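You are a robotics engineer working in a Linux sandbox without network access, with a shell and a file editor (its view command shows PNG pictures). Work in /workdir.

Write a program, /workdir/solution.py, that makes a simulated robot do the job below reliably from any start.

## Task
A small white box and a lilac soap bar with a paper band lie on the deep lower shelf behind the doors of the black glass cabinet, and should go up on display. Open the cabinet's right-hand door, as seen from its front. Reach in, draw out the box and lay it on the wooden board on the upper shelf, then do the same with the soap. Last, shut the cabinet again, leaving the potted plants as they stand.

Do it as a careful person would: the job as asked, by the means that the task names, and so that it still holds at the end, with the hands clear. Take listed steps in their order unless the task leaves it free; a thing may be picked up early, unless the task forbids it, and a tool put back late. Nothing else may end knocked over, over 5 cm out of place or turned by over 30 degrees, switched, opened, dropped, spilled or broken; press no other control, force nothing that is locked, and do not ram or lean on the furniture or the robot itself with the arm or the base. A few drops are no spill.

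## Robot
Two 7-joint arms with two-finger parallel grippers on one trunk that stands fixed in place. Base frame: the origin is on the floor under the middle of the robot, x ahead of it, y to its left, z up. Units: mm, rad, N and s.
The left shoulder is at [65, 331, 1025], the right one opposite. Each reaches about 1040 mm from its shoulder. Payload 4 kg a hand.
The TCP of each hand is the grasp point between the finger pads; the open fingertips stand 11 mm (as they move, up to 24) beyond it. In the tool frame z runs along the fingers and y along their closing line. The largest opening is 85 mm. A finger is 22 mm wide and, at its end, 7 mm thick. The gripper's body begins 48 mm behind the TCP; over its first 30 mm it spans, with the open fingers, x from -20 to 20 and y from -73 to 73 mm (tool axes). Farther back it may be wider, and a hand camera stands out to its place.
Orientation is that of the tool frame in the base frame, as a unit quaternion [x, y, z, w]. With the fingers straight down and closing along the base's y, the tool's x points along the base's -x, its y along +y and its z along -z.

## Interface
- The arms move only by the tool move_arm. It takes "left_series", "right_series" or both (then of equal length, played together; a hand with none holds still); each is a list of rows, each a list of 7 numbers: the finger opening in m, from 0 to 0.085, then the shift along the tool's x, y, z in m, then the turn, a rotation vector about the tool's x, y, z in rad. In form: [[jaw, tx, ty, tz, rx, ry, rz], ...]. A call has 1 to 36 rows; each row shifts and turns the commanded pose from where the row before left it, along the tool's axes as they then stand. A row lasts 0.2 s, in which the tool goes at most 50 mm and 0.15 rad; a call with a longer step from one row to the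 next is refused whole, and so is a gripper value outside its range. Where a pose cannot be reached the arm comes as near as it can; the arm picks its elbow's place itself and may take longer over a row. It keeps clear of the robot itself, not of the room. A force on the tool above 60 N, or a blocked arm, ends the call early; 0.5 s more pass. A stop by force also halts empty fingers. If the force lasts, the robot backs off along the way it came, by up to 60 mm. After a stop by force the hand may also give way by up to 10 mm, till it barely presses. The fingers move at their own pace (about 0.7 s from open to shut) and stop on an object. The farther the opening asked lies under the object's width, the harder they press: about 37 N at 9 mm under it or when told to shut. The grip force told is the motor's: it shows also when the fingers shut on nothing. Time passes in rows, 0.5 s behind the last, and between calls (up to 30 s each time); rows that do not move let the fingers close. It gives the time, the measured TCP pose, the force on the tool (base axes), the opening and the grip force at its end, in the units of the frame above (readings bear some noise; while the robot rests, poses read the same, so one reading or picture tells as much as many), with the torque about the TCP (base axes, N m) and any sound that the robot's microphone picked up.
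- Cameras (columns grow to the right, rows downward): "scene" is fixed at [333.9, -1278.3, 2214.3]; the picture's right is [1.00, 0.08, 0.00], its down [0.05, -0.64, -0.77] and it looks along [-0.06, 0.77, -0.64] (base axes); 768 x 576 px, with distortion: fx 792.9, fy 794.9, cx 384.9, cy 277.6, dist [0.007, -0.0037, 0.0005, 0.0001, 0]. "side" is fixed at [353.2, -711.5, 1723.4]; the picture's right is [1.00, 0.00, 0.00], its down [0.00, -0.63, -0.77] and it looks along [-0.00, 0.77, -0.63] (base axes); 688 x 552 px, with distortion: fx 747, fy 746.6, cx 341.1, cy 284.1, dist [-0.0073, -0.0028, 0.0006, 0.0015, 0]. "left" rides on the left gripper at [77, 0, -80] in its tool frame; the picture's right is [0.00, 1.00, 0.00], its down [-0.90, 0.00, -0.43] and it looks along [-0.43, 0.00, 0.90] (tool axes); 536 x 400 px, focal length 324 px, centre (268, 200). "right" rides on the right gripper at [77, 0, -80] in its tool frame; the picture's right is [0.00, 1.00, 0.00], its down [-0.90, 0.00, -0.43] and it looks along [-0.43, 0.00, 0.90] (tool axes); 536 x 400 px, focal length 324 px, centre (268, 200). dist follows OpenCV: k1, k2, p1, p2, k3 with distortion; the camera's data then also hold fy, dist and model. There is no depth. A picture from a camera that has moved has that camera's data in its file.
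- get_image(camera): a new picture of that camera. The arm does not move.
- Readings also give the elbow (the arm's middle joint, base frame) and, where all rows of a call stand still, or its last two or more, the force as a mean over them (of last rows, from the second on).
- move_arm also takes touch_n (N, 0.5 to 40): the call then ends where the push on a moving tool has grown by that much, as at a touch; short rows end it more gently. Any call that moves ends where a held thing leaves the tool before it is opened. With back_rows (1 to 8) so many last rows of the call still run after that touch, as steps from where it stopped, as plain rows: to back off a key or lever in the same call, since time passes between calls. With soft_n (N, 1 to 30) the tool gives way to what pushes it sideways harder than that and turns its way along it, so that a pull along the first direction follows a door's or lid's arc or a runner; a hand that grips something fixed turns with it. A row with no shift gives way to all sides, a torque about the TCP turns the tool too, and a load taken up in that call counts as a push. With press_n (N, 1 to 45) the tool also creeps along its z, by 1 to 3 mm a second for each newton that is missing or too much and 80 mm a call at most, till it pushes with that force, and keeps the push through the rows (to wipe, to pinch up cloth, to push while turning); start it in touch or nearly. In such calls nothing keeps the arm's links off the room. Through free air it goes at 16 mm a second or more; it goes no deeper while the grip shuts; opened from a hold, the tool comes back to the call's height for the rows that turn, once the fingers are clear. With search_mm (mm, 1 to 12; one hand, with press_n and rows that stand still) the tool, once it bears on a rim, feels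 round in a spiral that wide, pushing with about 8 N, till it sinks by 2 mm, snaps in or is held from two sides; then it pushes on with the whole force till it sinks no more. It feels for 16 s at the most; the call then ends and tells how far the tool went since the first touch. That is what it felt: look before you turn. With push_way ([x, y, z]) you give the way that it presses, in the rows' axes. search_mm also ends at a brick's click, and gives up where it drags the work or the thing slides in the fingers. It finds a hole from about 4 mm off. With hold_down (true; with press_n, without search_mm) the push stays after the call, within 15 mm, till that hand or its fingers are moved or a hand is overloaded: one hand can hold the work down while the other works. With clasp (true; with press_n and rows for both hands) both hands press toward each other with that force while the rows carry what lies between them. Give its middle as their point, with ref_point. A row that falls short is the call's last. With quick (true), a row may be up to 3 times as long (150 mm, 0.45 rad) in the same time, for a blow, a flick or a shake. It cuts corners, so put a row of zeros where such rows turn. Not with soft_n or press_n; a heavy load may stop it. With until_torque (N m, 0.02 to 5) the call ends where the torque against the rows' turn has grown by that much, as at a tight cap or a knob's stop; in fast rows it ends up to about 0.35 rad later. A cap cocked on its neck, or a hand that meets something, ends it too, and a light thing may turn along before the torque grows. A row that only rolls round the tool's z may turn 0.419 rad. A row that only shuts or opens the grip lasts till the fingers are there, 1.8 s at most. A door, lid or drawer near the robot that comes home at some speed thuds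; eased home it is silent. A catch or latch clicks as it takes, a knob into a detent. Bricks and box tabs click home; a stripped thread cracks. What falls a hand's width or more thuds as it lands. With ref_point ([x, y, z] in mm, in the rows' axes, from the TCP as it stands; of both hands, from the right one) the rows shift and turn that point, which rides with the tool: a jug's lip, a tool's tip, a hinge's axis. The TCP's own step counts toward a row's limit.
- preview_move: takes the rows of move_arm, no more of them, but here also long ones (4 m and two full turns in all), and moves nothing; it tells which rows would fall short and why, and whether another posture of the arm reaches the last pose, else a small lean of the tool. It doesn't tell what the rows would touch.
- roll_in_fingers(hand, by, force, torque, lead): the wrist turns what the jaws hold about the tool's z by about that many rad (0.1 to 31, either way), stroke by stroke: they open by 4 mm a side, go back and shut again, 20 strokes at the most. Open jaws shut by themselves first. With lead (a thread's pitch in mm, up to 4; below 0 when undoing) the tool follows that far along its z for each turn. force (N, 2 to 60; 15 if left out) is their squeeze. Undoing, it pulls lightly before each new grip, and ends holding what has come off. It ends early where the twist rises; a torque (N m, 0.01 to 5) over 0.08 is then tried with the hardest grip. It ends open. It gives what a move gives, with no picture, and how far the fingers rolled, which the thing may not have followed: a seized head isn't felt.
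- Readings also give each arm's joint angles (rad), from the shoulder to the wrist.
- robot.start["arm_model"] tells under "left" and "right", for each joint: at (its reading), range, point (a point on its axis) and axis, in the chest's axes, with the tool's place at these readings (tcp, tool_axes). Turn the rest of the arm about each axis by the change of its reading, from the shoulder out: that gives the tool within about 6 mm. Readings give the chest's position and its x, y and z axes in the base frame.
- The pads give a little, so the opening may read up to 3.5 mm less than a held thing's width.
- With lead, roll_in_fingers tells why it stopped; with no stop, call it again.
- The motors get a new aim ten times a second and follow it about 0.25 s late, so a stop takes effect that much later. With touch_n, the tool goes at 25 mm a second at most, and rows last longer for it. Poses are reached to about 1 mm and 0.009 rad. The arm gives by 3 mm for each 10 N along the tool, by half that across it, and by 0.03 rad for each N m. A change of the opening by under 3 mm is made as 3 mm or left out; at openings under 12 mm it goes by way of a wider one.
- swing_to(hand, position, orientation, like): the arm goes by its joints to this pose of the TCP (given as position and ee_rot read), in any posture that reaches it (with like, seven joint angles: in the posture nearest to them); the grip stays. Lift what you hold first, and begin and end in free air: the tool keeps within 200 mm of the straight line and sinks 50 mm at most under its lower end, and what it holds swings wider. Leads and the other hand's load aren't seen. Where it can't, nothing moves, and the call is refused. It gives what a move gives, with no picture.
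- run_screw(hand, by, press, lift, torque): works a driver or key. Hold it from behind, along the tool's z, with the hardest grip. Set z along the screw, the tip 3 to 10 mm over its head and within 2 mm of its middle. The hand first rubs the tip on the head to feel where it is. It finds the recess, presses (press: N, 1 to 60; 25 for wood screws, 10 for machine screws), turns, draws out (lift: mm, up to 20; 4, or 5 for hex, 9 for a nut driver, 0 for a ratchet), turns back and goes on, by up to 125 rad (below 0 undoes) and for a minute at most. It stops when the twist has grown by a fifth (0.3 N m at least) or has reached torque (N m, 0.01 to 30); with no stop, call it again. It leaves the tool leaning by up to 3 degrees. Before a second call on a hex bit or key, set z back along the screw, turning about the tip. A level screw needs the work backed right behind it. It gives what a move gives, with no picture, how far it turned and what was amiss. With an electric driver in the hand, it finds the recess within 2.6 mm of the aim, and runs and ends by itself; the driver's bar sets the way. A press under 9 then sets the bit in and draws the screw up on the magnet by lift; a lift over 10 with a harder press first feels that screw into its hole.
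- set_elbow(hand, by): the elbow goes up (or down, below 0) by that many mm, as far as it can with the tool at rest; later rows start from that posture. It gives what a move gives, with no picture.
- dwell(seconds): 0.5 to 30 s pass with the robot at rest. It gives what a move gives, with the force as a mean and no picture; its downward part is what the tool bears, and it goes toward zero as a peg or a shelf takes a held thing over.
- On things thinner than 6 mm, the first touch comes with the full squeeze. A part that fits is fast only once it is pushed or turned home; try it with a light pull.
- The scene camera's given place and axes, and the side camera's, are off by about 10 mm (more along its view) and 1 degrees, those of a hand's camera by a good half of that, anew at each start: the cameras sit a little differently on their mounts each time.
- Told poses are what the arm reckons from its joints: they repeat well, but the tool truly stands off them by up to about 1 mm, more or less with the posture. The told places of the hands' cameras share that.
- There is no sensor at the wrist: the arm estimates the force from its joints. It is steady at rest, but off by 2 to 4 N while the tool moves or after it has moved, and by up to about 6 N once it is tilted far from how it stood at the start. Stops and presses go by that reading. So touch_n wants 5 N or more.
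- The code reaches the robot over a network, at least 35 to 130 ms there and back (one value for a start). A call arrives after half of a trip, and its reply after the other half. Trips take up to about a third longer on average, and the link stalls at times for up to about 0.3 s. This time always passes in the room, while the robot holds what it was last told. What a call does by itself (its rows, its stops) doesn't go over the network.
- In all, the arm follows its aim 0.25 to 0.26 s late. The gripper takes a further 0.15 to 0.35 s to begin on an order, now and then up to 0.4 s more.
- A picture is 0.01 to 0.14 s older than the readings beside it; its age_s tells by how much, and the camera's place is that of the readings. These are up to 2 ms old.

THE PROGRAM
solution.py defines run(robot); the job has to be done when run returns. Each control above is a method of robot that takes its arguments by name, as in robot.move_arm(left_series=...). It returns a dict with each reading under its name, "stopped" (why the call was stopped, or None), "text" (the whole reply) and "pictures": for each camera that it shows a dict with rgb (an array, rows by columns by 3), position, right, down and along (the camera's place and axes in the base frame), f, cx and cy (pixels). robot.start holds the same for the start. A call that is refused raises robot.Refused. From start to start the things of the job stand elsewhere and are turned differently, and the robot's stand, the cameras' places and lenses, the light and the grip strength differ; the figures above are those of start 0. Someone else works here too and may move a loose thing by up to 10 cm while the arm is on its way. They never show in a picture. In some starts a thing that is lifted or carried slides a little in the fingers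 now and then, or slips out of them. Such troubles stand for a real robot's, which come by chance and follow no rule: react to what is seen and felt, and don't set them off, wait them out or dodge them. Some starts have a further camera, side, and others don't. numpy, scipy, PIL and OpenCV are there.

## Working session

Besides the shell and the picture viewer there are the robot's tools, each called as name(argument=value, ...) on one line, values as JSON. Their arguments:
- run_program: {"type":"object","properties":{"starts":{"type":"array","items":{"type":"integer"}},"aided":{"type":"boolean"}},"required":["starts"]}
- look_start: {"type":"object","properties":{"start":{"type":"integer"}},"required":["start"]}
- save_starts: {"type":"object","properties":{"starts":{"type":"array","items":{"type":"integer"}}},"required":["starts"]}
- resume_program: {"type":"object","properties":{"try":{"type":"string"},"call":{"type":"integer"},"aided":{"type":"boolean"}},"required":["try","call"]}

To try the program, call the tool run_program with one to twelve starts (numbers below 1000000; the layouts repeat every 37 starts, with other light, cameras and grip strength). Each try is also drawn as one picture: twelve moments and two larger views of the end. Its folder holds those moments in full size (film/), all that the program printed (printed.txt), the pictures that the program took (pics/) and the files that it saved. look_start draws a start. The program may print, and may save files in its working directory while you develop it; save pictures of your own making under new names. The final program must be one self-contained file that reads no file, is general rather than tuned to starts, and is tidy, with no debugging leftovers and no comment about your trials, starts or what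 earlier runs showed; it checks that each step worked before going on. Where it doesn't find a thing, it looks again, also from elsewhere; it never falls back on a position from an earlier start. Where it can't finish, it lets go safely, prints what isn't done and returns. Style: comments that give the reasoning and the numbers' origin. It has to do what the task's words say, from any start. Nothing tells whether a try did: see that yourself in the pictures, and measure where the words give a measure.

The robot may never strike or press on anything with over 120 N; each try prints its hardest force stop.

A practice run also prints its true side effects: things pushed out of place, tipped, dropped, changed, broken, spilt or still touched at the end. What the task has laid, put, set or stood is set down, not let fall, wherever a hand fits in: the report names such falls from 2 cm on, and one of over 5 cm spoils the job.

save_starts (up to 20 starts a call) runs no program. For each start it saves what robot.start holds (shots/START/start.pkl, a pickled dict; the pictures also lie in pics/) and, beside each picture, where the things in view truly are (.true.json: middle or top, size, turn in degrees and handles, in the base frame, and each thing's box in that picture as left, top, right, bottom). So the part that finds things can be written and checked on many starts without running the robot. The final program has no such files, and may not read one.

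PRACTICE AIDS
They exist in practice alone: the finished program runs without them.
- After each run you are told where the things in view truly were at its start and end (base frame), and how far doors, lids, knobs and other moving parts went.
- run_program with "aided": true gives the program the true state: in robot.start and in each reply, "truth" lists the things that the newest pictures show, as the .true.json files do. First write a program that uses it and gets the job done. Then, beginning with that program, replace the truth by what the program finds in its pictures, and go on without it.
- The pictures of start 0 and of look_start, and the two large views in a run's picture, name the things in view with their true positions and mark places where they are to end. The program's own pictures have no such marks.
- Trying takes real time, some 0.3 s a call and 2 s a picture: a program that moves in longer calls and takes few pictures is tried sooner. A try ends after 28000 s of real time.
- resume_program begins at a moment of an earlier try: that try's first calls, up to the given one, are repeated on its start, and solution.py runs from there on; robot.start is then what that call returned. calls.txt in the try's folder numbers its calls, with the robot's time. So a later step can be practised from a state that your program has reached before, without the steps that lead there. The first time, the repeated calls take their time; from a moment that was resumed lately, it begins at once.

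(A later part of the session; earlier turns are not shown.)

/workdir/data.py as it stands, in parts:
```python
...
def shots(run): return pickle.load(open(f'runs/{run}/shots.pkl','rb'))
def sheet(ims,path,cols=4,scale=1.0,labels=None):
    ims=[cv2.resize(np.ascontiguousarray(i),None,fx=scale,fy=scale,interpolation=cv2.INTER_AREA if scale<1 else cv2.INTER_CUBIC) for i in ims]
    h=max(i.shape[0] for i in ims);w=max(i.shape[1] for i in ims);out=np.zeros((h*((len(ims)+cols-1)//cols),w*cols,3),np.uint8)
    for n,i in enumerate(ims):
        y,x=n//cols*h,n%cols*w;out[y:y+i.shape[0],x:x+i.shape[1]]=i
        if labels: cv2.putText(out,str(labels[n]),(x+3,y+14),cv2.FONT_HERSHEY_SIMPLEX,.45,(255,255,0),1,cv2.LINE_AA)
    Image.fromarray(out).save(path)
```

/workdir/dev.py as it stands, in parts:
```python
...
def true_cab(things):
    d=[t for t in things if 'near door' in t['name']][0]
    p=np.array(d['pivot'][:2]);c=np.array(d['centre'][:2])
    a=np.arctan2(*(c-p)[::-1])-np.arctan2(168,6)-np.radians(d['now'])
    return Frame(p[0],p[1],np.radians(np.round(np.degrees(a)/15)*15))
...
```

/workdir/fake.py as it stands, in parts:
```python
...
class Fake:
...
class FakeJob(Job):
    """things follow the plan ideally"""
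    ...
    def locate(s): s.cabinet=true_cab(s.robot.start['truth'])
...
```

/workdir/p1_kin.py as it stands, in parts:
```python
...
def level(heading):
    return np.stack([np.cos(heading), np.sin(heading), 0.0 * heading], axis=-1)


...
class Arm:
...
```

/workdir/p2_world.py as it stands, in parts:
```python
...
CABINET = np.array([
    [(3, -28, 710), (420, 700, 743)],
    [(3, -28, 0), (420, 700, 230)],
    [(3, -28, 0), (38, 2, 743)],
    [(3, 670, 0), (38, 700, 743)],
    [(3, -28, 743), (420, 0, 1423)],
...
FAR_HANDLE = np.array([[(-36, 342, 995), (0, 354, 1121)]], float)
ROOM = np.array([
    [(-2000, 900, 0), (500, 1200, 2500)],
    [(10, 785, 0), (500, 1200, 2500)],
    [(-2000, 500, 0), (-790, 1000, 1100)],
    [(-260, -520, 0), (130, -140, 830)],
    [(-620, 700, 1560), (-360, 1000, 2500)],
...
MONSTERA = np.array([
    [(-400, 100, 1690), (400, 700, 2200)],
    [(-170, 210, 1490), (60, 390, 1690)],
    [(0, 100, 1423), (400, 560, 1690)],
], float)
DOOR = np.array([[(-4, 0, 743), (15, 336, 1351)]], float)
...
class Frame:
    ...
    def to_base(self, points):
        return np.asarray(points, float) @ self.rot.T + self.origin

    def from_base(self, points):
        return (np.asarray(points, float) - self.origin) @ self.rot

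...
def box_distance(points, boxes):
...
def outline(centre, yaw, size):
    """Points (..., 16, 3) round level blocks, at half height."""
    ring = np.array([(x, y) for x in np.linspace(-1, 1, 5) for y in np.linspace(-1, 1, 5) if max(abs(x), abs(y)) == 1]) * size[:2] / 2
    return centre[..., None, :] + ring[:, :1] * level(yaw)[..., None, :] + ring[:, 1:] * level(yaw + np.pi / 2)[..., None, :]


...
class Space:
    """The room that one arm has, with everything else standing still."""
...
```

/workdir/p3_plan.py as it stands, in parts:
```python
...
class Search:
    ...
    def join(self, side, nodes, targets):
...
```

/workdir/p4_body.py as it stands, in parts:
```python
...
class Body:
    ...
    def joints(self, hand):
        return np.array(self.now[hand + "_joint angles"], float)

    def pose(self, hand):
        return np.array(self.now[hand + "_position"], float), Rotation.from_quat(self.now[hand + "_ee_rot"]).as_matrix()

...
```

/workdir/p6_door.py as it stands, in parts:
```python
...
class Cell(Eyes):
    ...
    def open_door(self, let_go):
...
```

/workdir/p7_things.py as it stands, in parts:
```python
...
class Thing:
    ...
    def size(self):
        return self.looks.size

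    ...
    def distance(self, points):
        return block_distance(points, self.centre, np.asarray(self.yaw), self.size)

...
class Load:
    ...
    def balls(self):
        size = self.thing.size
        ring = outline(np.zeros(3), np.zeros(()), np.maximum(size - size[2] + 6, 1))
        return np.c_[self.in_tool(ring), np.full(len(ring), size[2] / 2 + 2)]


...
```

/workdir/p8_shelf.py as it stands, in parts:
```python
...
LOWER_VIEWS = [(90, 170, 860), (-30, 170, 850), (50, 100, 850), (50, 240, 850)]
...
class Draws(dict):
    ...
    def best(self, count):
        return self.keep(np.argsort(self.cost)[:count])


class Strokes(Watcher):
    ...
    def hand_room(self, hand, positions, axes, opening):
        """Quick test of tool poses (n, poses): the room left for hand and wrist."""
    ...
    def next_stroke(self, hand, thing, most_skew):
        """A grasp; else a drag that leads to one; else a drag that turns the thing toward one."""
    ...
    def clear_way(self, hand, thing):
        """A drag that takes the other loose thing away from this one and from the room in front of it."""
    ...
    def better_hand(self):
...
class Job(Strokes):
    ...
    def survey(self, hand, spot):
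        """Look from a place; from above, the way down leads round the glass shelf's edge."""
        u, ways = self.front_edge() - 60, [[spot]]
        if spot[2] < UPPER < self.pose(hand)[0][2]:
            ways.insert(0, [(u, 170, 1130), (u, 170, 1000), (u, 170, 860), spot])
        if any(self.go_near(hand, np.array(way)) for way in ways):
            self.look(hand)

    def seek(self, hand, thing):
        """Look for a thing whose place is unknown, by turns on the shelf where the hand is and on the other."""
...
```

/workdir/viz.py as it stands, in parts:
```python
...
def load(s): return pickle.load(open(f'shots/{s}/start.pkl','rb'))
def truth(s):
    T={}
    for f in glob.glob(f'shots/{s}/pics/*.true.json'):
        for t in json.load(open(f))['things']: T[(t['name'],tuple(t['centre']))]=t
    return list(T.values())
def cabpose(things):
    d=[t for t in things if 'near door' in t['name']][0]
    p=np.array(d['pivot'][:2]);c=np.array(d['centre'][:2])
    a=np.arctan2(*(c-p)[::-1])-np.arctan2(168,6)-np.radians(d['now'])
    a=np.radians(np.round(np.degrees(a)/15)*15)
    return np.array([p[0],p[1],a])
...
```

View /workdir/tmp/s.png

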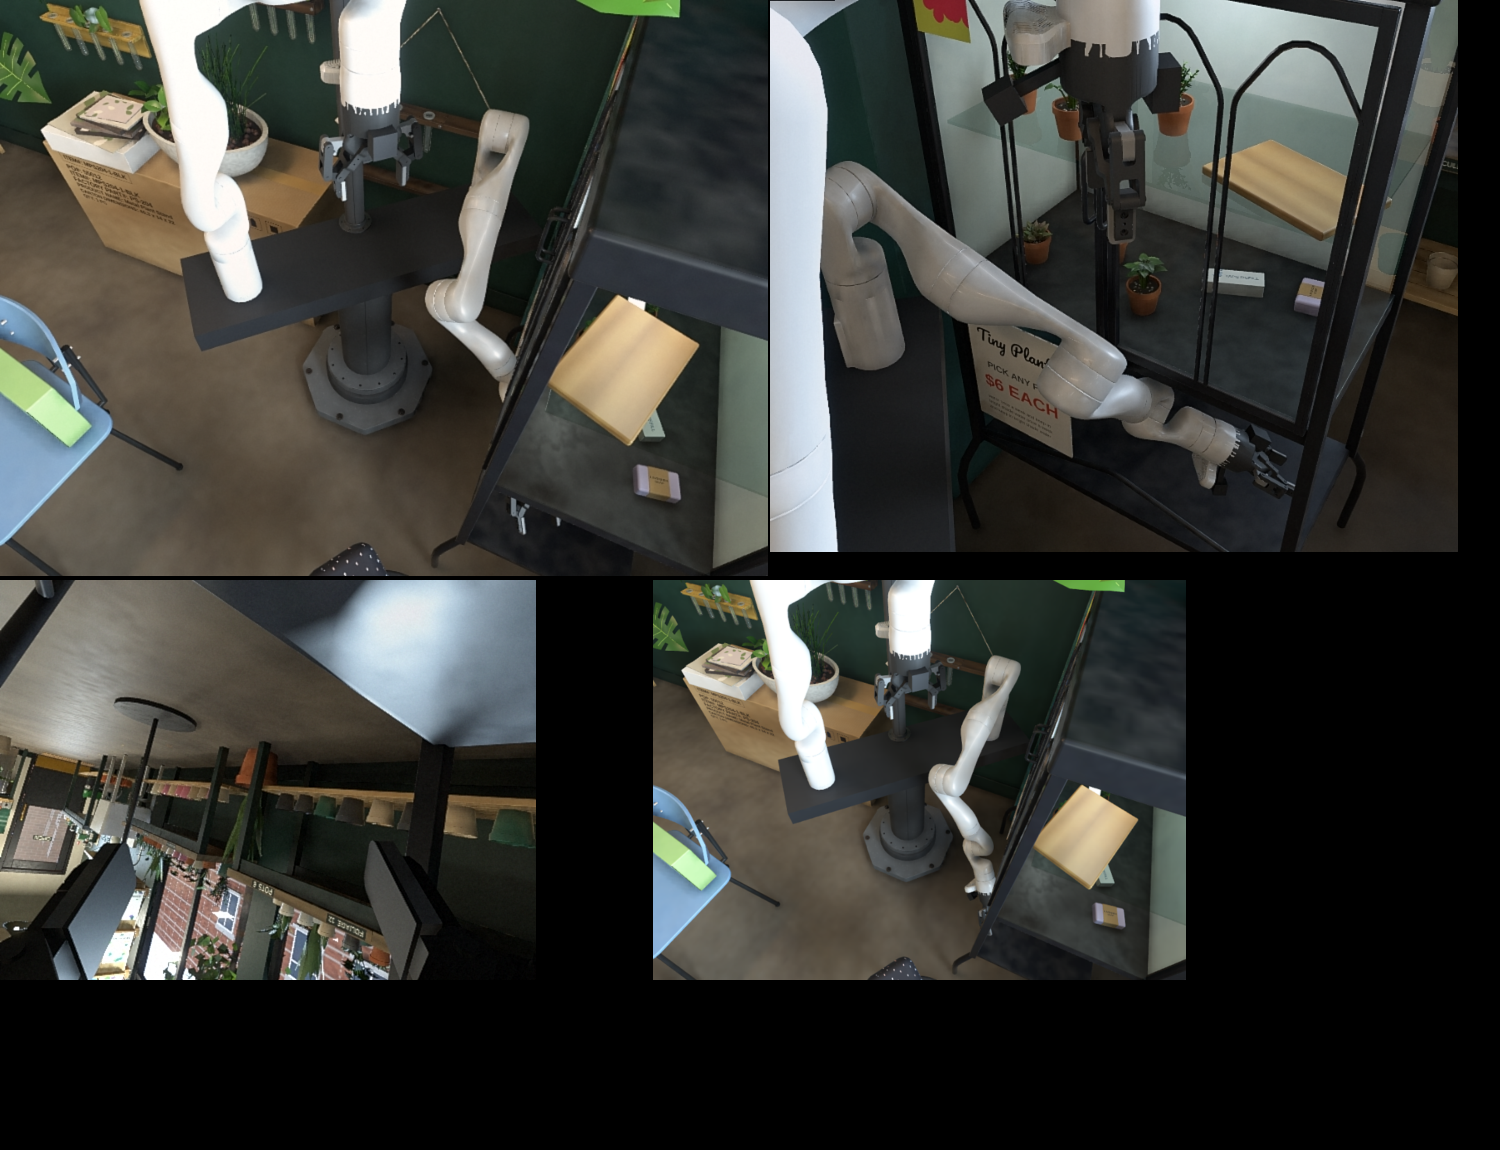

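```bash
cd /workdir && sed -i 's/\[(3, -28, 0), (420, 700, 230)\],/[(3, -28, 0), (420, 700, 345)],/' p2_world.py && python3 tmp/w57.py 024_start57 0 0 0 1 | cut -c1-230 | head -14; cat > tmp/st.py <<'E'
import sys;sys.path.insert(0,'/workdir')
import viz
from p8_shelf import *
np.set_printoptions(suppress=True,linewidth=200,precision=2)
for k in (0,2,5,6,10,34,7,1,24,9):
    st=viz.load(k);cab=Frame(*viz.cabpose(viz.truth(k)))
    for h in ('left','right'):
        arm=Arm(st,h);sp=Space(arm,[],(np.zeros((1,3)),np.zeros(1)),85.);q=np.array(st[h+'_joint angles'])
        at,r=arm.balls(q,sp.hand);o={}
        for n,fr,bs in (('cab',cab,CABINET),('fh',cab,FAR_HANDLE),('door',cab,DOOR),('room',cab,ROOM),('mon',cab,MONSTERA)):
            d=(box_distance(fr.from_base(at),bs)-r)[0]
            j=d.argmin();o[n]=(round(float(d.min())),int(j),fr.from_base(at[0,j]).round().astype(int).tolist())
        print(k,h,cab.from_base(arm.pose(q)[0]).round(),{n:v for n,v in o.items() if v[0]<40})
E
python3 tmp/st.py | cut -c1-220
```

```text
0 left 5 from [ 0.71  1.95  0.74  1.24 -0.17 -0.81  2.03] end [ 0.83  1.89  0.47  1.26 -0.36 -0.5   1.92] [ 60.  92. 374.] plan-end 2 {'cab': (-1, 51, [75, 129, 350])} 
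     start [170.  49. 451.] {'cab': (-4, 22, [-31, 272, 700]), 'door': (10, 21, [-54, 272, 726])}
      0 [ 0.73  1.94  0.69  1.24 -0.21 -0.76  2.01] [156.  55. 439.] {'cab': (7, 23, [-26, 268, 671]), 'door': (22, 22, [-47, 268, 698])} 104.0 156
      1 [ 0.75  1.93  0.64  1.25 -0.25 -0.7   1.99] [140.  62. 424.] {'cab': (21, 23, [-44, 264, 669]), 'door': (36, 22, [-64, 264, 697])} 99.0 120
      2 [ 0.78  1.92  0.58  1.25 -0.29 -0.63  1.97] [117.  71. 407.] {'cab': (34, 51, [141, 104, 385]), 'door': (52, 22, [-84, 260, 697])} 94.0 79
      3 [ 0.8   1.91  0.53  1.26 -0.33 -0.57  1.94] [ 90.  81. 390.] {'cab': (16, 51, [109, 116, 367])} 90.0 39
      4 [ 0.83  1.89  0.47  1.27 -0.36 -0.5   1.92] [ 59.  92. 374.] {'cab': (-1, 51, [74, 129, 350])} 86.0 2
1 left 24 from [ 0.83  1.89  0.47  1.26 -0.36 -0.5   1.92] end [ 0.73  1.83  0.35  1.28 -0.19 -0.45  1.87] [ 41. 100. 365.] plan-end 353 {'cab': (-10, 51, [52, 138, 341])} stopped in row 4 (left hand): 
     start [ 60.  92. 374.] {'cab': (-1, 51, [75, 129, 350])}
      0 [ 0.85  1.88  0.41  1.27 -0.39 -0.44  1.9 ] [ 24. 104. 359.] {'cab': (-17, 51, [35, 143, 334])} 83.0 107
      2 [ 0.89  1.85  0.3   1.28 -0.44 -0.32  1.86] [-49. 127. 335.] {'cab': (32, 49, [-35, 168, 317])} 78.0 136
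      4 [ 0.92  1.83  0.25  1.29 -0.47 -0.28  1.83] [-93. 134. 331.] {} 77.0 163
      6 [ 1.    1.79  0.25  1.33 -0.52 -0.34  1.81] [-120.  113.  354.] {} 75.0 203
      8 [ 1.06  1.82  0.23  1.36 -0.47 -0.39  1.85] [-159.  133.  338.] {} 80.0 230
0 left [ -99.  502. 1218.] {'cab': (24, 35, [-54, 502, 1314]), 'mon': (34, 22, [-191, 461, 1494])}
0 right [-141.  -11. 1218.] {}
2 left [-220.  239. 1219.] {'mon': (-1, 10, [-209, 251, 1528])}
2 right [-153.  -49. 1218.] {}
5 left [-149.  552. 1219.] {}
5 right [-196.   28. 1219.] {}
6 left [ -49.  751. 1130.] {'cab': (15, 9, [-41, 737, 1439]), 'room': (11, 35, [-4, 751, 1225])}
6 right [-145.   50. 1254.] {}
10 left [-208.  357. 1219.] {'mon': (-12, 10, [-198, 370, 1528])}
10 right [-258.   61. 1244.] {}
34 left [-146.  405. 1219.] {'mon': (-35, 9, [-158, 395, 1529])}
34 right [-209.  -27. 1218.] {}
7 left [-109.  372. 1219.] {'mon': (-62, 9, [-124, 368, 1528])}
7 right [-341.  115. 1247.] {}
1 left [-252.  378. 1256.] {'mon': (27, 10, [-237, 382, 1565])}
1 right [-322.   90. 1219.] {}
24 left [ -82.  342. 1129.] {'cab': (19, 54, [-43, 382, 1170]), 'fh': (13, 49, [-46, 371, 1123]), 'door': (21, 35, [-51, 310, 1224]), 'mon': (8, 24, [-92, 378, 1438])}
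24 right [-327.   95. 1219.] {}
9 left [-34. 340. 451.] {'cab': (-2, 55, [-11, 404, 502]), 'door': (38, 8, [-92, 215, 910])}
9 right [-300.   83. 1247.] {}
```

```bash
cd /workdir && sed -i 's/for k in (0,2,5,6,10,34,7,1,24,9):/seen=set()\nfor k in range(37):/' tmp/st.py && python3 - <<'E'
s=open('/workdir/tmp/st.py').read()
s=s.replace("        print(k,h,","        key=(h,)+tuple((cab.from_base(arm.pose(q)[0])/8).round())\n        if key in seen: continue\n        seen.add(key)\n        print(k,h,")
open('/workdir/tmp/st.py','w').write(s)
E
python3 tmp/st.py | grep -v "{}" | cut -c1-200
```

```text
0 left [ -99.  502. 1218.] {'cab': (24, 35, [-54, 502, 1314]), 'mon': (34, 22, [-191, 461, 1494])}
1 left [-252.  378. 1256.] {'mon': (27, 10, [-237, 382, 1565])}
2 left [-220.  239. 1219.] {'mon': (-1, 10, [-209, 251, 1528])}
3 left [ -56.  359. 1218.] {'cab': (-19, 35, [-11, 359, 1313]), 'door': (-2, 35, [-11, 359, 1313]), 'mon': (-78, 9, [-63, 345, 1528])}
4 left [-221.  240. 1219.] {'mon': (3, 10, [-213, 254, 1528])}
4 right [ -64.   -4. 1217.] {'cab': (-4, 35, [-19, -5, 1312]), 'door': (-10, 35, [-19, -5, 1312])}
6 left [ -49.  751. 1130.] {'cab': (15, 9, [-41, 737, 1439]), 'room': (11, 35, [-4, 751, 1225])}
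7 left [-109.  372. 1219.] {'mon': (-62, 9, [-124, 368, 1528])}
8 left [-174.  316. 1219.] {'mon': (-44, 10, [-166, 330, 1528])}
9 left [-34. 340. 451.] {'cab': (-2, 55, [-11, 404, 502]), 'door': (38, 8, [-92, 215, 910])}
10 left [-208.  357. 1219.] {'mon': (-12, 10, [-198, 370, 1528])}
12 left [-168.  341. 1219.] {'mon': (-51, 10, [-159, 354, 1528])}
13 left [ -81.  345. 1220.] {'cab': (7, 35, [-37, 346, 1315]), 'door': (8, 35, [-37, 346, 1315]), 'mon': (-79, 9, [-90, 332, 1529])}
14 left [169.  49. 450.] {'cab': (-5, 22, [-31, 272, 700]), 'door': (10, 21, [-53, 272, 727])}
15 left [-201.  325. 1219.] {'mon': (-20, 10, [-190, 336, 1528])}
16 left [ -83.  382. 1218.] {'cab': (19, 54, [-43, 422, 1259]), 'door': (23, 35, [-51, 350, 1313]), 'mon': (-63, 9, [-90, 367, 1528])}
20 left [ 99. 166. 450.] {'cab': (1, 10, [-24, 386, 629])}
22 left [-109.  373. 1253.] {'mon': (-62, 25, [-108, 373, 1524])}
23 left [-172.  409. 1251.] {'mon': (-31, 9, [-178, 394, 1560])}
24 left [ -82.  342. 1129.] {'cab': (19, 54, [-43, 382, 1170]), 'fh': (13, 49, [-46, 371, 1123]), 'door': (21, 35, [-51, 310, 1224]), 'mon': (8, 24, [-92, 378, 1438])}
26 left [ 30. 284. 450.] {'cab': (3, 28, [-43, 406, 542])}
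27 left [ -64.  394. 1219.] {'cab': (0, 54, [-24, 435, 1260]), 'door': (13, 35, [-32, 363, 1314]), 'mon': (-45, 9, [-76, 385, 1529])}
31 left [-203.  334. 1219.] {'mon': (-17, 10, [-193, 347, 1528])}
32 left [-150.  369. 1252.] {'mon': (-65, 25, [-150, 369, 1523])}
34 left [-146.  405. 1219.] {'mon': (-35, 9, [-158, 395, 1529])}
36 left [ -50.  752. 1219.] {'cab': (24, 48, [-50, 698, 1285]), 'room': (10, 35, [-5, 752, 1314])}
```

```bash
cd /workdir && cat runs/024_start41/dev.txt | cut -c1-200 | head -40; cat runs/024_start41/printed.txt | cut -c1-300 | tail -3; cat lay.py; python3 -c "
import json,glob
t=json.load(open(glob.glob('shots/4/*side*.true.json')[0]) ) if glob.glob('shots/4/*side*.true.json') else None
print(glob.glob('shots/4/*'),glob.glob('shots/4/pics/*'))
"
```

```text
mount right (np.float64(0.9591836734693877), array([ 80.2,   0.4, -73.9]))
mount left (np.float64(0.9), array([ 80.4,  -0.4, -86.8]))
cabinet [522.8 -17.5   0. ] 0.03 [[292, 342], [230, 288], [452, 519], [378, 599]]
   handle err [-0.4 -1.6  0. ] 0.03
coverage {'left': np.int64(160), 'right': np.int64(0)}
duck left 102.77098943552028 [30. 29. 28. 27.]
  path right share 1.0 rounds 20 cost 1956 t 15.2
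make way 364
  path left share 1.0 rounds 5 cost 681 t 15.2
way 90.0 [0.6 1.  0. ]
cabinet [522.5 -18.    0. ] -0.01 [[293, 342], [227, 287], [451, 519], [378, 601], [244, 325]]
   handle err [-0.4 -2.   0. ] -0.01
handle 8.2 [-1.8  0.6  0.6]
door 4.0 [-1.   1.2  0.4] 8.2 [0. 0. 0.] None
door 27.7 [-2.4  0.5  1.3] 8.2 [0. 0. 0.] None
door 48.5 [-2.2  4.9 -2.2] 8.2 [0. 0. 0.] None
door 69.2 [ 0.5  3.1 -2.3] 8.2 [0.  0.3 0. ] None
door 90.0 [ 1.   2.4 -2.8] 8.2 [0.  0.3 0. ] None
  seeking board (-30, 180, 1175)
    #1 board [ 241  143 1056] 86 o97 f0.94 err [-0.7  0.2  0. ] 0
  path left share 1.0 rounds 11 cost 2443 t 61.6
    #2 box [232 231 756] -21 o117 f1.00 err [-0.2 -1.4  0. ] 1 | soap [246 132 756] 89 o157 f1.00 err [-1.  -0.5  0. ] -1
  plans [None, 252]
  drag box [232. 231. 756.] -21 to [172. 208. 756.] 0 spread 23.0
    #3 box [290 278 756] -21 o112 f1.00 err [-0.6 -1.1  0. ] -0 | soap [246 133 756] 90 o144 f1.00 err [-1.   1.3  0. ] -0
  plans [None, None, None]
  drag soap [246. 133. 756.] 90 to [256.  90. 756.] -85 spread 50.0
  path left share 1.0 rounds 27 cost 873 t 79.1
   elbow 13 miss 15
    #4 box [289 277 756] -21 o63 f1.00 err [-1.4 -2.1  0. ] -0 | soap [247 132 756] 90 o103 f1.00 err [-0.8  0.3  0. ] -0
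   pressing [1.6 3.  0.4]
    #5 box [289 276 756] -21 o27 f1.00 err [-0.9 -3.   0. ] -0 | soap [250  90 756] -87 o95 f1.00 err [-0.3 -0.3  0. ] -0
  plans [None, None, None]
  drag soap [250.  90. 756.] -87 to [249.  93. 756.] 89 spread 50.0
    #6 box [290 276 756] -21 o34 f1.00 err [-0.8 -2.9  0. ] -0 | soap [250  90 756] -87 o111 f1.00 err [-0.3 -0.2  0. ] -0
   pressing [4.  0.5 1.2]
    #7 soap [243  93 756] -89 o97 f1.00 err [-0.  -0.3  0. ] 0
  plans [None, None, None]
  drag soap [243.  93. 756.] -89 to [244.  85. 756.] 89 spread 50.0
    #8 box [290 276 756] -21 o40 f1.00 err [-0.7 -2.7  0. ] -0 | soap [243  93 756] -89 o103 f1.00 err [-0.1 -0.2  0. ] -0
Given up: the box could not be gripped
STOPPED stopped in row 9 (right hand): the force on the tool changed by as much as was asked; the commanded pose now lies on the row's line, as far along as the tool got [-1.7 -3.3  6.1]
Not done: the box isn't on the board; the soap isn't on the board
import viz,numpy as np
from dev import *
def layout(k):
    T=viz.truth(k);cab=true_cab(T);o={}
    for n in ('box','soap','board'):
        t=[t for t in T if n in t['name']]
        if t:
            t=t[0];c=cab.from_base(t['centre']);o[n]=(c[0],c[1],np.radians((t['yaw']-round(np.degrees(cab.yaw))+90)%180-90))
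    return cab,o
if __name__=='__main__':
  for k in range(37):
    cab,o=layout(k)
    print(k,cab.origin[:2],int(round(np.degrees(cab.yaw))),*['%s %3d %3d %4d'%(n,x[0],x[1],round(np.degrees(x[2]))) for n,x in o.items()],sep=' | ')
  for k in range(37):
    s=viz.load(k);print(k,np.array(s['left_joint angles']).round(1),np.array(s['right_joint angles']).round(1))
['shots/4/start.pkl', 'shots/4/pics'] ['shots/4/pics/000_scene.png', 'shots/4/pics/000_left.json', 'shots/4/pics/000_left.png', 'shots/4/pics/000_side.true.json', 'shots/4/pics/000_scene.json', 'shots/4/pics/000_scene.true.json', 'shots/4/pics/000_right.true.json', 'shots/4/pics/000_right.png', 'shots/4/pics/000_left.true.json', 'shots/4/pics/000_side.json', 'shots/4/pics/000_right.json', 'shots/4/pics/000_side.png']
```

```bash
cd /workdir && cat > tmp/pots.py <<'E'
import sys;sys.path.insert(0,'/workdir')
import viz,numpy as np,collections
from dev import *
D=collections.defaultdict(list)
for k in range(37):
    T=viz.truth(k);cab=true_cab(T)
    for t in T:
        if 'centre' in t or 'top' in t:
            c=cab.from_base(t.get('centre',t.get('top')))
            if -100<c[0]<500 and -100<c[1]<750: D[t['name']].append((k,c,t.get('size')))
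for n,v in D.items():
    C=np.array([x[1] for x in v]);print(n,len(v),C.min(0).round(),C.max(0).round(),v[0][2])
E
python3 tmp/pots.py; cat show.py | head -40; python3 show.py 024_start41 2 3 4 6
```

```text
glass plant cabinet near door 37 [   6.  168. 1047.] [   6.  168. 1047.] None
tape refill box 37 [217. 199. 756.] [321. 236. 756.] [100.0, 40.0, 26.0]
serving board 37 [ 114.   63. 1056.] [ 296.  194. 1056.] [220.0, 140.0, 14.0]
lavender soap 37 [197.  87. 756.] [322. 142. 756.] [75.0, 50.0, 26.0]
glass plant cabinet far door 28 [   6.  503. 1047.] [   6.  504. 1047.] None
tiny pilea 27 [  90.  453. 1100.] [ 176.  472. 1100.] [83.0, 63.0, 103.0]
tiny fern 43 [116. 326. 799.] [ 272.  593. 1107.] [63.0, 71.0, 117.0]
golden monstera 2 [  -4.  351. 1741.] [  -3.  352. 1741.] [747.0, 408.0, 638.0]
tiny succulent 1 [136. 593. 778.] [136. 593. 778.] [73.0, 67.0, 72.0]
tiny pothos 11 [127. 344. 795.] [196. 365. 795.] [66.0, 69.0, 105.0]
"""show.py run i j k...: pictures with the estimates drawn in (green: after, red: truth)"""
import sys,data,viz
from p7_things import *
def overlay(sh,k=1.5):
    p=dict(sh['pic']);e,A=sh['eye'];p.update(position=e,right=A[:,0],down=A[:,1],along=A[:,2]);im=cv2.resize(np.ascontiguousarray(p['rgb']),None,fx=k,fy=k,interpolation=cv2.INTER_CUBIC)
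    def box(F,z,size,col):
        for a,b in viz.boxedges(-np.array(size)/2,np.array(size)/2): viz.line(im,p,F.to_base(a+[0,0,z]),F.to_base(b+[0,0,z]),col,k)
    if sh['cab']:
        cab=Frame(*sh['cab'])
        for n,(c,y,size) in sh.get('after',{}).items():
            if c is not None: box(cab.turned(y,c),c[2],size,(0,255,0))
        if sh['tag']!='look':
            for lo,hi,*_ in LEAF:
                for a,b in viz.boxedges(lo,hi): viz.line(im,p,*cab.turned(sh['door']).to_base([a,b]),(0,255,0),k)
    return im
if __name__=='__main__':
    ims=[];labels=[]
    for a in sys.argv[1:]:
        if '_' in a: S=data.shots(a);r=a;continue
        sh=S[int(a.rstrip('r'))];ims.append(cv2.resize(sh['pic']['rgb'],None,fx=1.5,fy=1.5) if a.endswith('r') else overlay(sh));labels.append(r+' '+a)
        print(a,sh['tag'],[t['now'] for t in sh['truth'] or [] if 'near door' in t['name']])
    data.sheet(ims,'tmp/s.png',2 if len(ims)<5 else 3,1.0 if len(ims)<5 else .667,labels)
2 look [90.4]
3 look [90.4]
4 look [90.4]
6 look [90.4]
```

View /workdir/tmp/s.png

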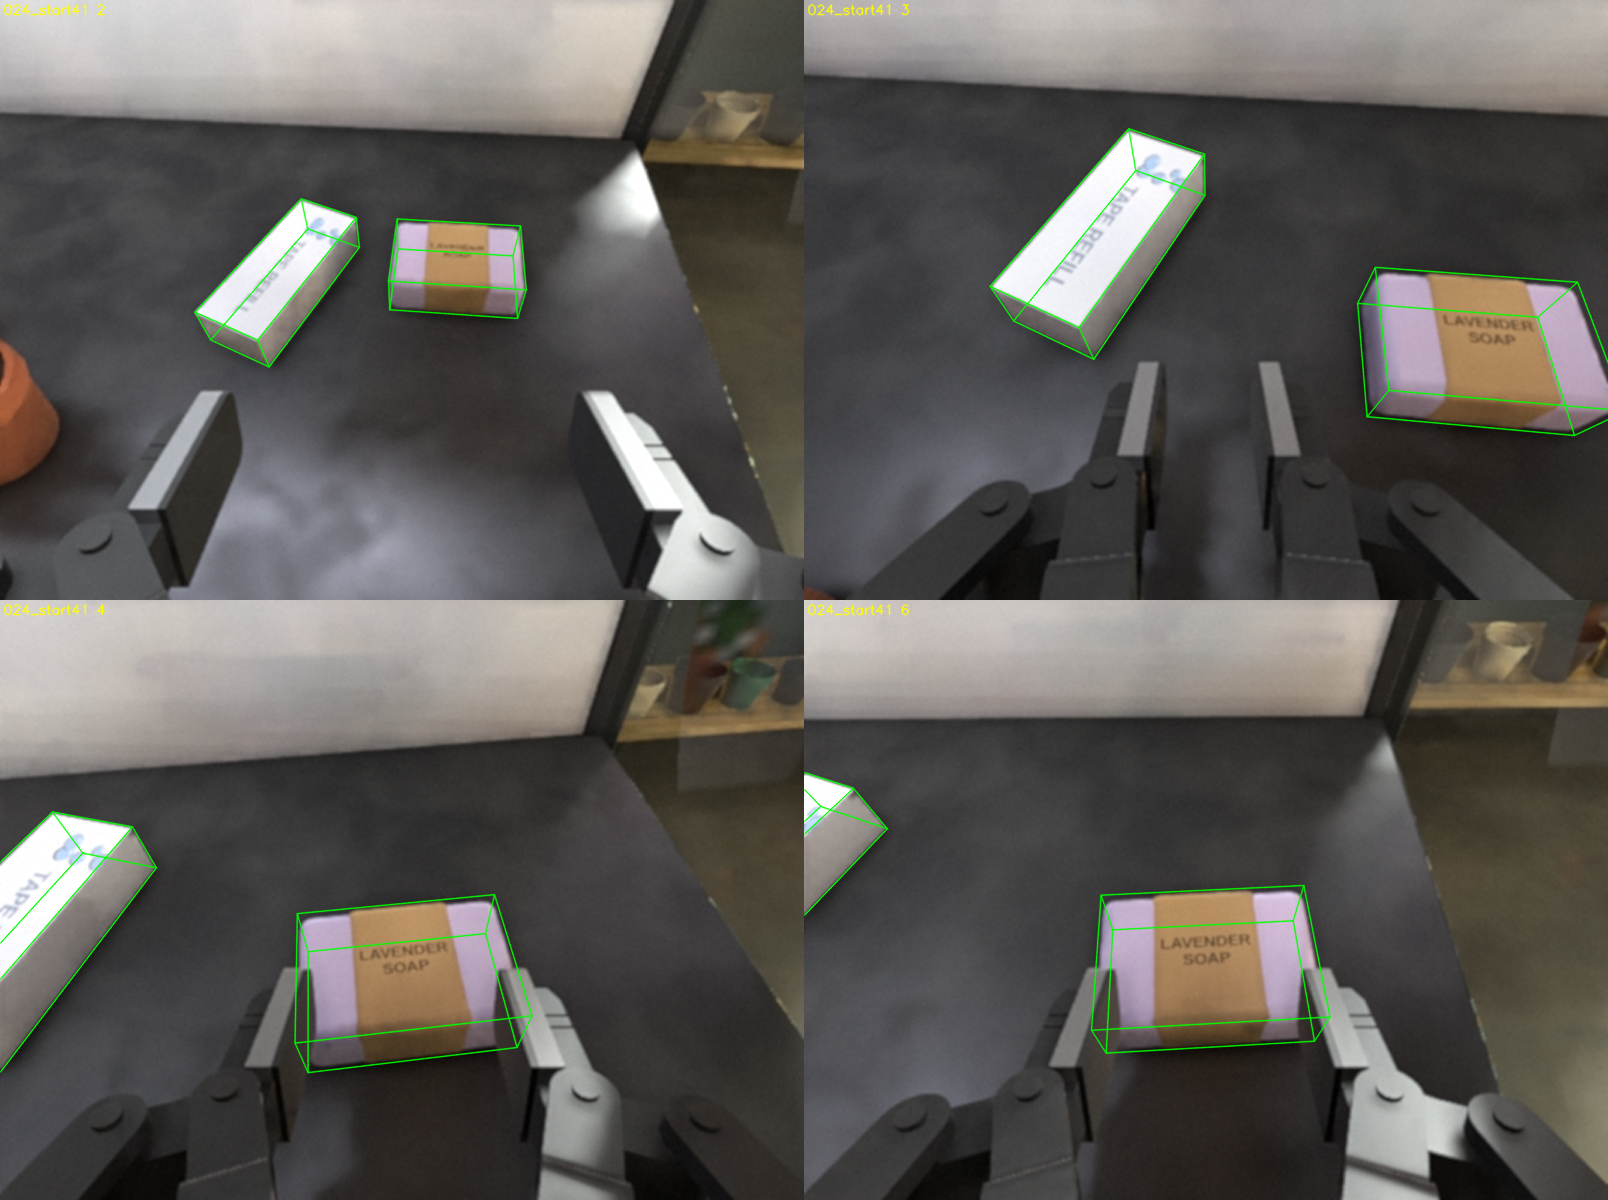

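```bash
cd /workdir && cat > tmp/pots.py <<'E'
import sys;sys.path.insert(0,'/workdir')
import viz,numpy as np,collections,glob,json,pickle,data
from dev import *
D=collections.defaultdict(dict)
def add(k,T,cab):
    for t in T:
        if 'tiny' in t['name']:
            c=cab.from_base(t['centre']);D[t['name']+(' up' if c[2]>1000 else ' low')][k]=(c,t.get('size'))
for k in range(37):
    T=viz.truth(k);add(k,T,true_cab(T))
for f in glob.glob('runs/02*/shots.pkl'):
    k=int(f.split('start')[1].split('/')[0])%37;cab=true_cab(viz.truth(k))
    for sh in pickle.load(open(f,'rb')):
        add(k,sh.get('truth') or [],cab)
for n,v in D.items():
    print(n,len(v),list(v.values())[0][1],' '.join('%d:%d,%d'%(k,*x[0][:2].round()) for k,x in sorted(v.items())))
E
python3 tmp/pots.py
cat > tmp/stage.py <<'E'
import sys;sys.path.insert(0,'/workdir')
import fake
from p8_shelf import *
np.set_printoptions(suppress=True,linewidth=200,precision=1)
k=int(sys.argv[1]);u,v,yaw=map(float,sys.argv[2:5])
r=fake.Fake(k);j=fake.FakeJob(r);j.locate();hand=j.better_hand();j.open_door(hand=='right');j.seek(hand,j.board);j.survey(hand,LOWER_VIEWS[0])
j.box.centre[:2]=u,v;j.box.yaw=np.radians(yaw)
f=j.fitting
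def fit(hand,d,p,a,o):
    room=j.hand_room(hand,p,a,o);print('  fitting',len(d.cost),'best room',room.max(initial=-99).round(),(room>9).sum());return f(hand,d,p,a,o)
j.fitting=fit
j.next_stroke(hand,j.box,.1)
E
export OMP_NUM_THREADS=1; python3 tmp/stage.py 4 290 278 -21 | tail -5; python3 tmp/stage.py 19 316 314 44 | tail -5
```

```text
tiny pilea up 33 [83.0, 63.0, 103.0] 0:112,472 1:156,453 2:92,472 3:111,472 4:110,472 5:134,472 6:96,472 7:93,472 8:175,472 9:146,472 10:119,472 11:119,472 12:130,472 13:128,472 14:107,472 15:90,472 16:112,472 17:112,472 18:104,472 19:156,493 20:117,472 21:101,472 22:156,453 23:133,472 24:141,472 25:176,472 27:139,472 28:157,472 31:127,472 32:107,472 34:90,472 35:130,472 36:143,472
tiny fern up 33 [60.0, 61.0, 114.0] 0:207,346 1:252,326 2:187,346 3:206,346 4:136,592 5:160,592 6:122,592 7:119,593 8:270,346 9:241,346 10:214,346 11:145,592 12:156,592 13:223,346 14:204,345 15:116,592 16:139,593 17:139,592 18:199,346 19:184,612 20:212,345 21:196,346 22:185,573 23:228,346 24:236,345 25:204,592 27:166,592 28:252,346 31:222,346 32:134,592 34:117,592 35:225,346 36:169,592
tiny succulent low 24 [73.0, 67.0, 72.0] 0:152,593 1:198,574 2:132,593 3:151,593 4:151,593 5:174,593 6:136,593 7:134,593 8:216,593 9:186,593 10:160,593 11:160,593 12:170,593 13:168,593 14:148,593 15:131,593 16:153,593 17:153,593 19:198,614 20:158,593 22:198,574 24:182,593 28:198,593 34:131,593
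tiny pothos low 29 [66.0, 69.0, 105.0] 0:131,345 1:176,326 2:111,345 3:130,345 4:129,345 5:152,345 6:115,345 7:112,345 8:194,345 9:164,345 10:138,345 11:138,345 12:149,345 13:147,345 14:127,344 15:109,345 16:131,344 17:131,345 19:175,365 20:136,345 22:175,325 24:159,344 25:196,344 26:136,344 28:176,344 29:148,344 30:150,345 33:144,344 34:109,345
tiny fern low 25 [66.0, 60.0, 113.0] 0:223,470 1:269,450 2:203,470 3:222,470 4:221,470 5:245,470 6:207,470 7:204,470 8:287,470 9:257,470 10:231,470 11:230,470 12:241,470 13:239,470 14:219,470 15:201,470 16:223,470 17:224,470 19:269,490 20:229,470 22:269,450 24:253,470 26:229,470 28:269,470 34:202,470
  path left share 1.0 rounds 11 cost 2242 t 38.8
  fitting 2923 best room -54.0 0
  fitting 3101 best room 7.0 0
  fitting 0 best room -99.0 0
  plans [None, None, None]
  path left share 1.0 rounds 39 cost 1954 t 44.0
  fitting 3327 best room -12.0 0
  fitting 6000 best room 3.0 0
  fitting 0 best room -99.0 0
  plans [None, None, None]
```

```bash
cd /workdir
cat > t_moved.py <<'E'
"""Stroke planning alone, for things moved by 40..100 mm. usage: t_moved.py box|soap n layouts..."""
import sys,fake,time,io,contextlib,pickle,os
from p8_shelf import *
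POT={0:(131,345),1:(176,326),2:(111,345),3:(130,345),4:(129,345),5:(152,345),6:(115,345),7:(112,345),8:(194,345),9:(164,345),10:(138,345),11:(138,345),12:(149,345),13:(147,345),14:(127,344),15:(109,345),16:(131,344),17:(131,345),18:(123,345),19:(175,365),20:(136,345),21:(120,345),22:(175,325),23:(152,345),24:(159,344),25:(196,344),26:(136,344),27:(158,345),28:(176,344),29:(148,344),30:(150,345),31:(146,345),32:(126,345),33:(144,344),34:(109,345),35:(149,345),36:(162,345)}
def ready(k):
    r=fake.Fake(k);j=fake.FakeJob(r);j.locate();f=f'tmp/ready{k}.pkl'
    if os.path.exists(f):
        hand,q,j.door,j.way,j.jaw,j.at_door=pickle.load(open(f,'rb'))
        for h in q: r.set(h,q[h])
        j.now=dict(r.now);j.aim={h:j.pose(h) for h in q}
    else:
        hand=j.better_hand();j.open_door(hand=='right');j.seek(hand,j.board);j.survey(hand,LOWER_VIEWS[0])
        pickle.dump((hand,{h:j.joints(h) for h in j.arms},j.door,j.way,j.jaw,j.at_door),open(f,'wb'))
    for t in j.things: t.centre,t.yaw=j.true[t.name][0].copy(),j.true[t.name][1]
    if hasattr(j,'plant') and not os.environ.get('NOPOT'): j.plant.centre=np.r_[POT[k],LOWER+j.plant.size[2]/2]
    return j,hand
def displaced(j,k,t,rng):
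    c,y=j.true[t.name]
    while True:
        n=c+level(np.asarray(rng.uniform(0,6.283)))*rng.uniform(40,100);P=outline(n,np.asarray(y),t.size)
        o=j.soap if t is j.box else j.box
        if P[:,0].max()<405 and P[:,1].min()>3 and np.linalg.norm(P[:,:2]-POT[k],axis=1).min()>38 and (o.centre is None or o.distance(P)>3): return n,y
if __name__=='__main__':
  name,n=sys.argv[1],int(sys.argv[2]);bad=tot=0;strokes=0
  for k in map(int,sys.argv[3:]):
    out=[];t0=time.time()
    for i in range(n):
      with contextlib.redirect_stdout(io.StringIO()):
        j,hand=ready(k);rng=np.random.default_rng(k*100+i);t=getattr(j,name)
        if name=='soap': j.box.centre=None
        t.centre,t.yaw=displaced(j,k,t,rng);first=(*t.centre[:2],np.degrees(t.yaw));kinds=''
        for a in range(7):
            kind,d=Job.next_stroke(j,hand,t,np.radians(6+a/2));u=t
            if not kind:
                u,d=j.clear_way(hand,t);kinds+='X' if d else '?'
            else: kinds+=kind[0]
            if kind=='grasp': break
            if d: u.centre,u.yaw=d.centre+np.r_[rng.normal(0,3,2),0],d.yaw+rng.normal(0,.06)
      tot+=1;bad+=kinds[-1]!='g';strokes+=len(kinds)*(kinds[-1]=='g')
      out.append(kinds+('(%d,%d,%d)'%first if len(kinds)>3 else ''))
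    print(k,hand[0],' '.join(out),'cpu %.0f'%(time.time()-t0),flush=True)
  print('failed',bad,'of',tot,'strokes %.2f'%(strokes/max(tot-bad,1)))
E
cat > moved.sh <<'E'
export OMP_NUM_THREADS=1
timeout 570 python3 t_moved.py $1 $2 0 3 2 4 8 5 12 6 36 10 > tmp/ma.txt 2>&1 & timeout 570 python3 t_moved.py $1 $2 35 34 7 22 28 1 16 24 25 9 19 > tmp/mb.txt 2>&1; wait; cat tmp/ma.txt tmp/mb.txt | cut -c1-220
E
bash moved.sh box 5
```

```text
0 l dg dg ddg ddg dg cpu 12
3 l dg dg g XXXXXXX(275,279,0) g cpu 15
2 l g g dg g g cpu 6
4 l XXXXXXX(256,302,-22) ddg XXXXXXX(223,321,-22) XXXXXXX(274,316,-22) XXXXXXX(210,293,-22) cpu 30
8 l ddg ddg ddg ddg ddg cpu 11
5 l dg ddg XXXXXXX(301,283,-50) ddg ddg cpu 16
12 l dg dg dg dg dg cpu 8
6 l XXXXXXX(289,262,-40) dg XXXXXXX(267,315,-40) XXXXXXX(300,282,-40) XXXXXXX(284,263,-40) cpu 34
36 l XXXXXXX(310,285,0) g XXXXXXX(264,283,0) g XXXXXXX(270,280,0) cpu 28
10 r g dg dg dg g cpu 16
failed 13 of 50 strokes 2.03
35 r XXXXXXX(300,303,-27) ddg dg XXXXXXX(283,281,-27) dg cpu 22
34 r ddg ddg dddg(299,173,70) dg XXXXXXX(308,311,70) cpu 20
7 l XXXXXXX(280,284,-22) dg ddg dg XXXXXXX(214,291,-22) cpu 19
22 l dg dg dg dg dg cpu 9
28 l dg g ddg dg dg cpu 7
1 l dg XXXXXXX(274,311,-28) dddg(340,283,-28) ddg dg cpu 14
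16 l dg XXXXXXX(274,298,0) g dg dg cpu 18
24 l dg dg dg ddg dg cpu 11
25 l dg dg dg XXXXXXX(320,306,70) dg cpu 18
9 l dg XXXXXXX(226,283,63) XXXXXXX(309,300,63) dg XXXXXXX(261,285,63) cpu 26
19 l XXXXXXX(304,305,44) g dg dg dg cpu 15
failed 12 of 55 strokes 2.19
```

```bash
cd /workdir && cat data.py | head -30; cat > tmp/potv.py <<'E'
import sys;sys.path.insert(0,'/workdir')
import glob,pickle,data,viz
from p8_shelf import *
from t_moved import POT
from dev import true_cab
ims=[];labels=[];best=[]
for f in sorted(glob.glob('runs/02[34]*/shots.pkl')):
    r=f.split('/')[1];k=int(r.split('start')[1])%37;cab=true_cab(viz.truth(k));o=[]
    for i,sh in enumerate(pickle.load(open(f,'rb'))):
        e,A=sh['eye'];c=(cab.to_base(np.r_[POT[k],765])-e)@A;px=c[:2]/c[2]*324+[268,200]
        if c[2]>50 and 20<px[0]<516 and 20<px[1]<380:
            o.append('%d%s'%(i,'u' if e[2]>1100 else 'l'));best.append((c[2],r,i,px,sh['pic']['rgb']))
    print(r,o)
best.sort(key=lambda b:b[0])
for d,r,i,px,rgb in best[:6]+best[6::max(1,len(best)//7)][:6]:
    im=np.ascontiguousarray(rgb).copy();cv2.circle(im,tuple(px.astype(int).tolist()),3,(0,255,0),-1);ims.append(im);labels.append('%s %d'%(r,i))
data.sheet(ims,'tmp/s.png',3,1.0,labels)
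E
python3 tmp/potv.py
```

```text
import pickle,glob,re,numpy as np,cv2
from PIL import Image
def runs(pat='02[01]_*'): return sorted(f.split('/')[1] for f in glob.glob(f'runs/{pat}/shots.pkl'))
def shots(run): return pickle.load(open(f'runs/{run}/shots.pkl','rb'))
def sheet(ims,path,cols=4,scale=1.0,labels=None):
    ims=[cv2.resize(np.ascontiguousarray(i),None,fx=scale,fy=scale,interpolation=cv2.INTER_AREA if scale<1 else cv2.INTER_CUBIC) for i in ims]
    h=max(i.shape[0] for i in ims);w=max(i.shape[1] for i in ims);out=np.zeros((h*((len(ims)+cols-1)//cols),w*cols,3),np.uint8)
    for n,i in enumerate(ims):
        y,x=n//cols*h,n%cols*w;out[y:y+i.shape[0],x:x+i.shape[1]]=i
        if labels: cv2.putText(out,str(labels[n]),(x+3,y+14),cv2.FONT_HERSHEY_SIMPLEX,.45,(255,255,0),1,cv2.LINE_AA)
    Image.fromarray(out).save(path)
023_start34 ['0u', '1u', '14u', '15u', '16u']
023_start5 ['0u', '1u', '2l', '6l', '13u', '14u', '15u', '16u']
024_start40 ['0u', '1u', '6l', '8u', '9u', '10u', '11u']
024_start41 ['0u', '1u', '30u']
024_start44 ['0u', '1u', '8l', '14u', '15u']
024_start48 ['0l', '1u', '9u', '12u', '13u', '14u', '15l']
024_start49 ['0u', '1u', '6u', '7u', '14u', '15u', '17u']
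024_start51 ['0u', '1u', '14u', '15u']
024_start52 ['0u', '1u', '2u', '3u', '4u', '13u', '15u', '16u', '17u', '19u']
024_start53 ['0u', '8l', '12u', '13u']
024_start54 ['0l', '1u', '2l', '14u', '15l']
024_start56 ['0u', '1u', '30u']
024_start57 []
024_start59 ['0l', '1u', '4u', '5u', '14u', '15l']
```

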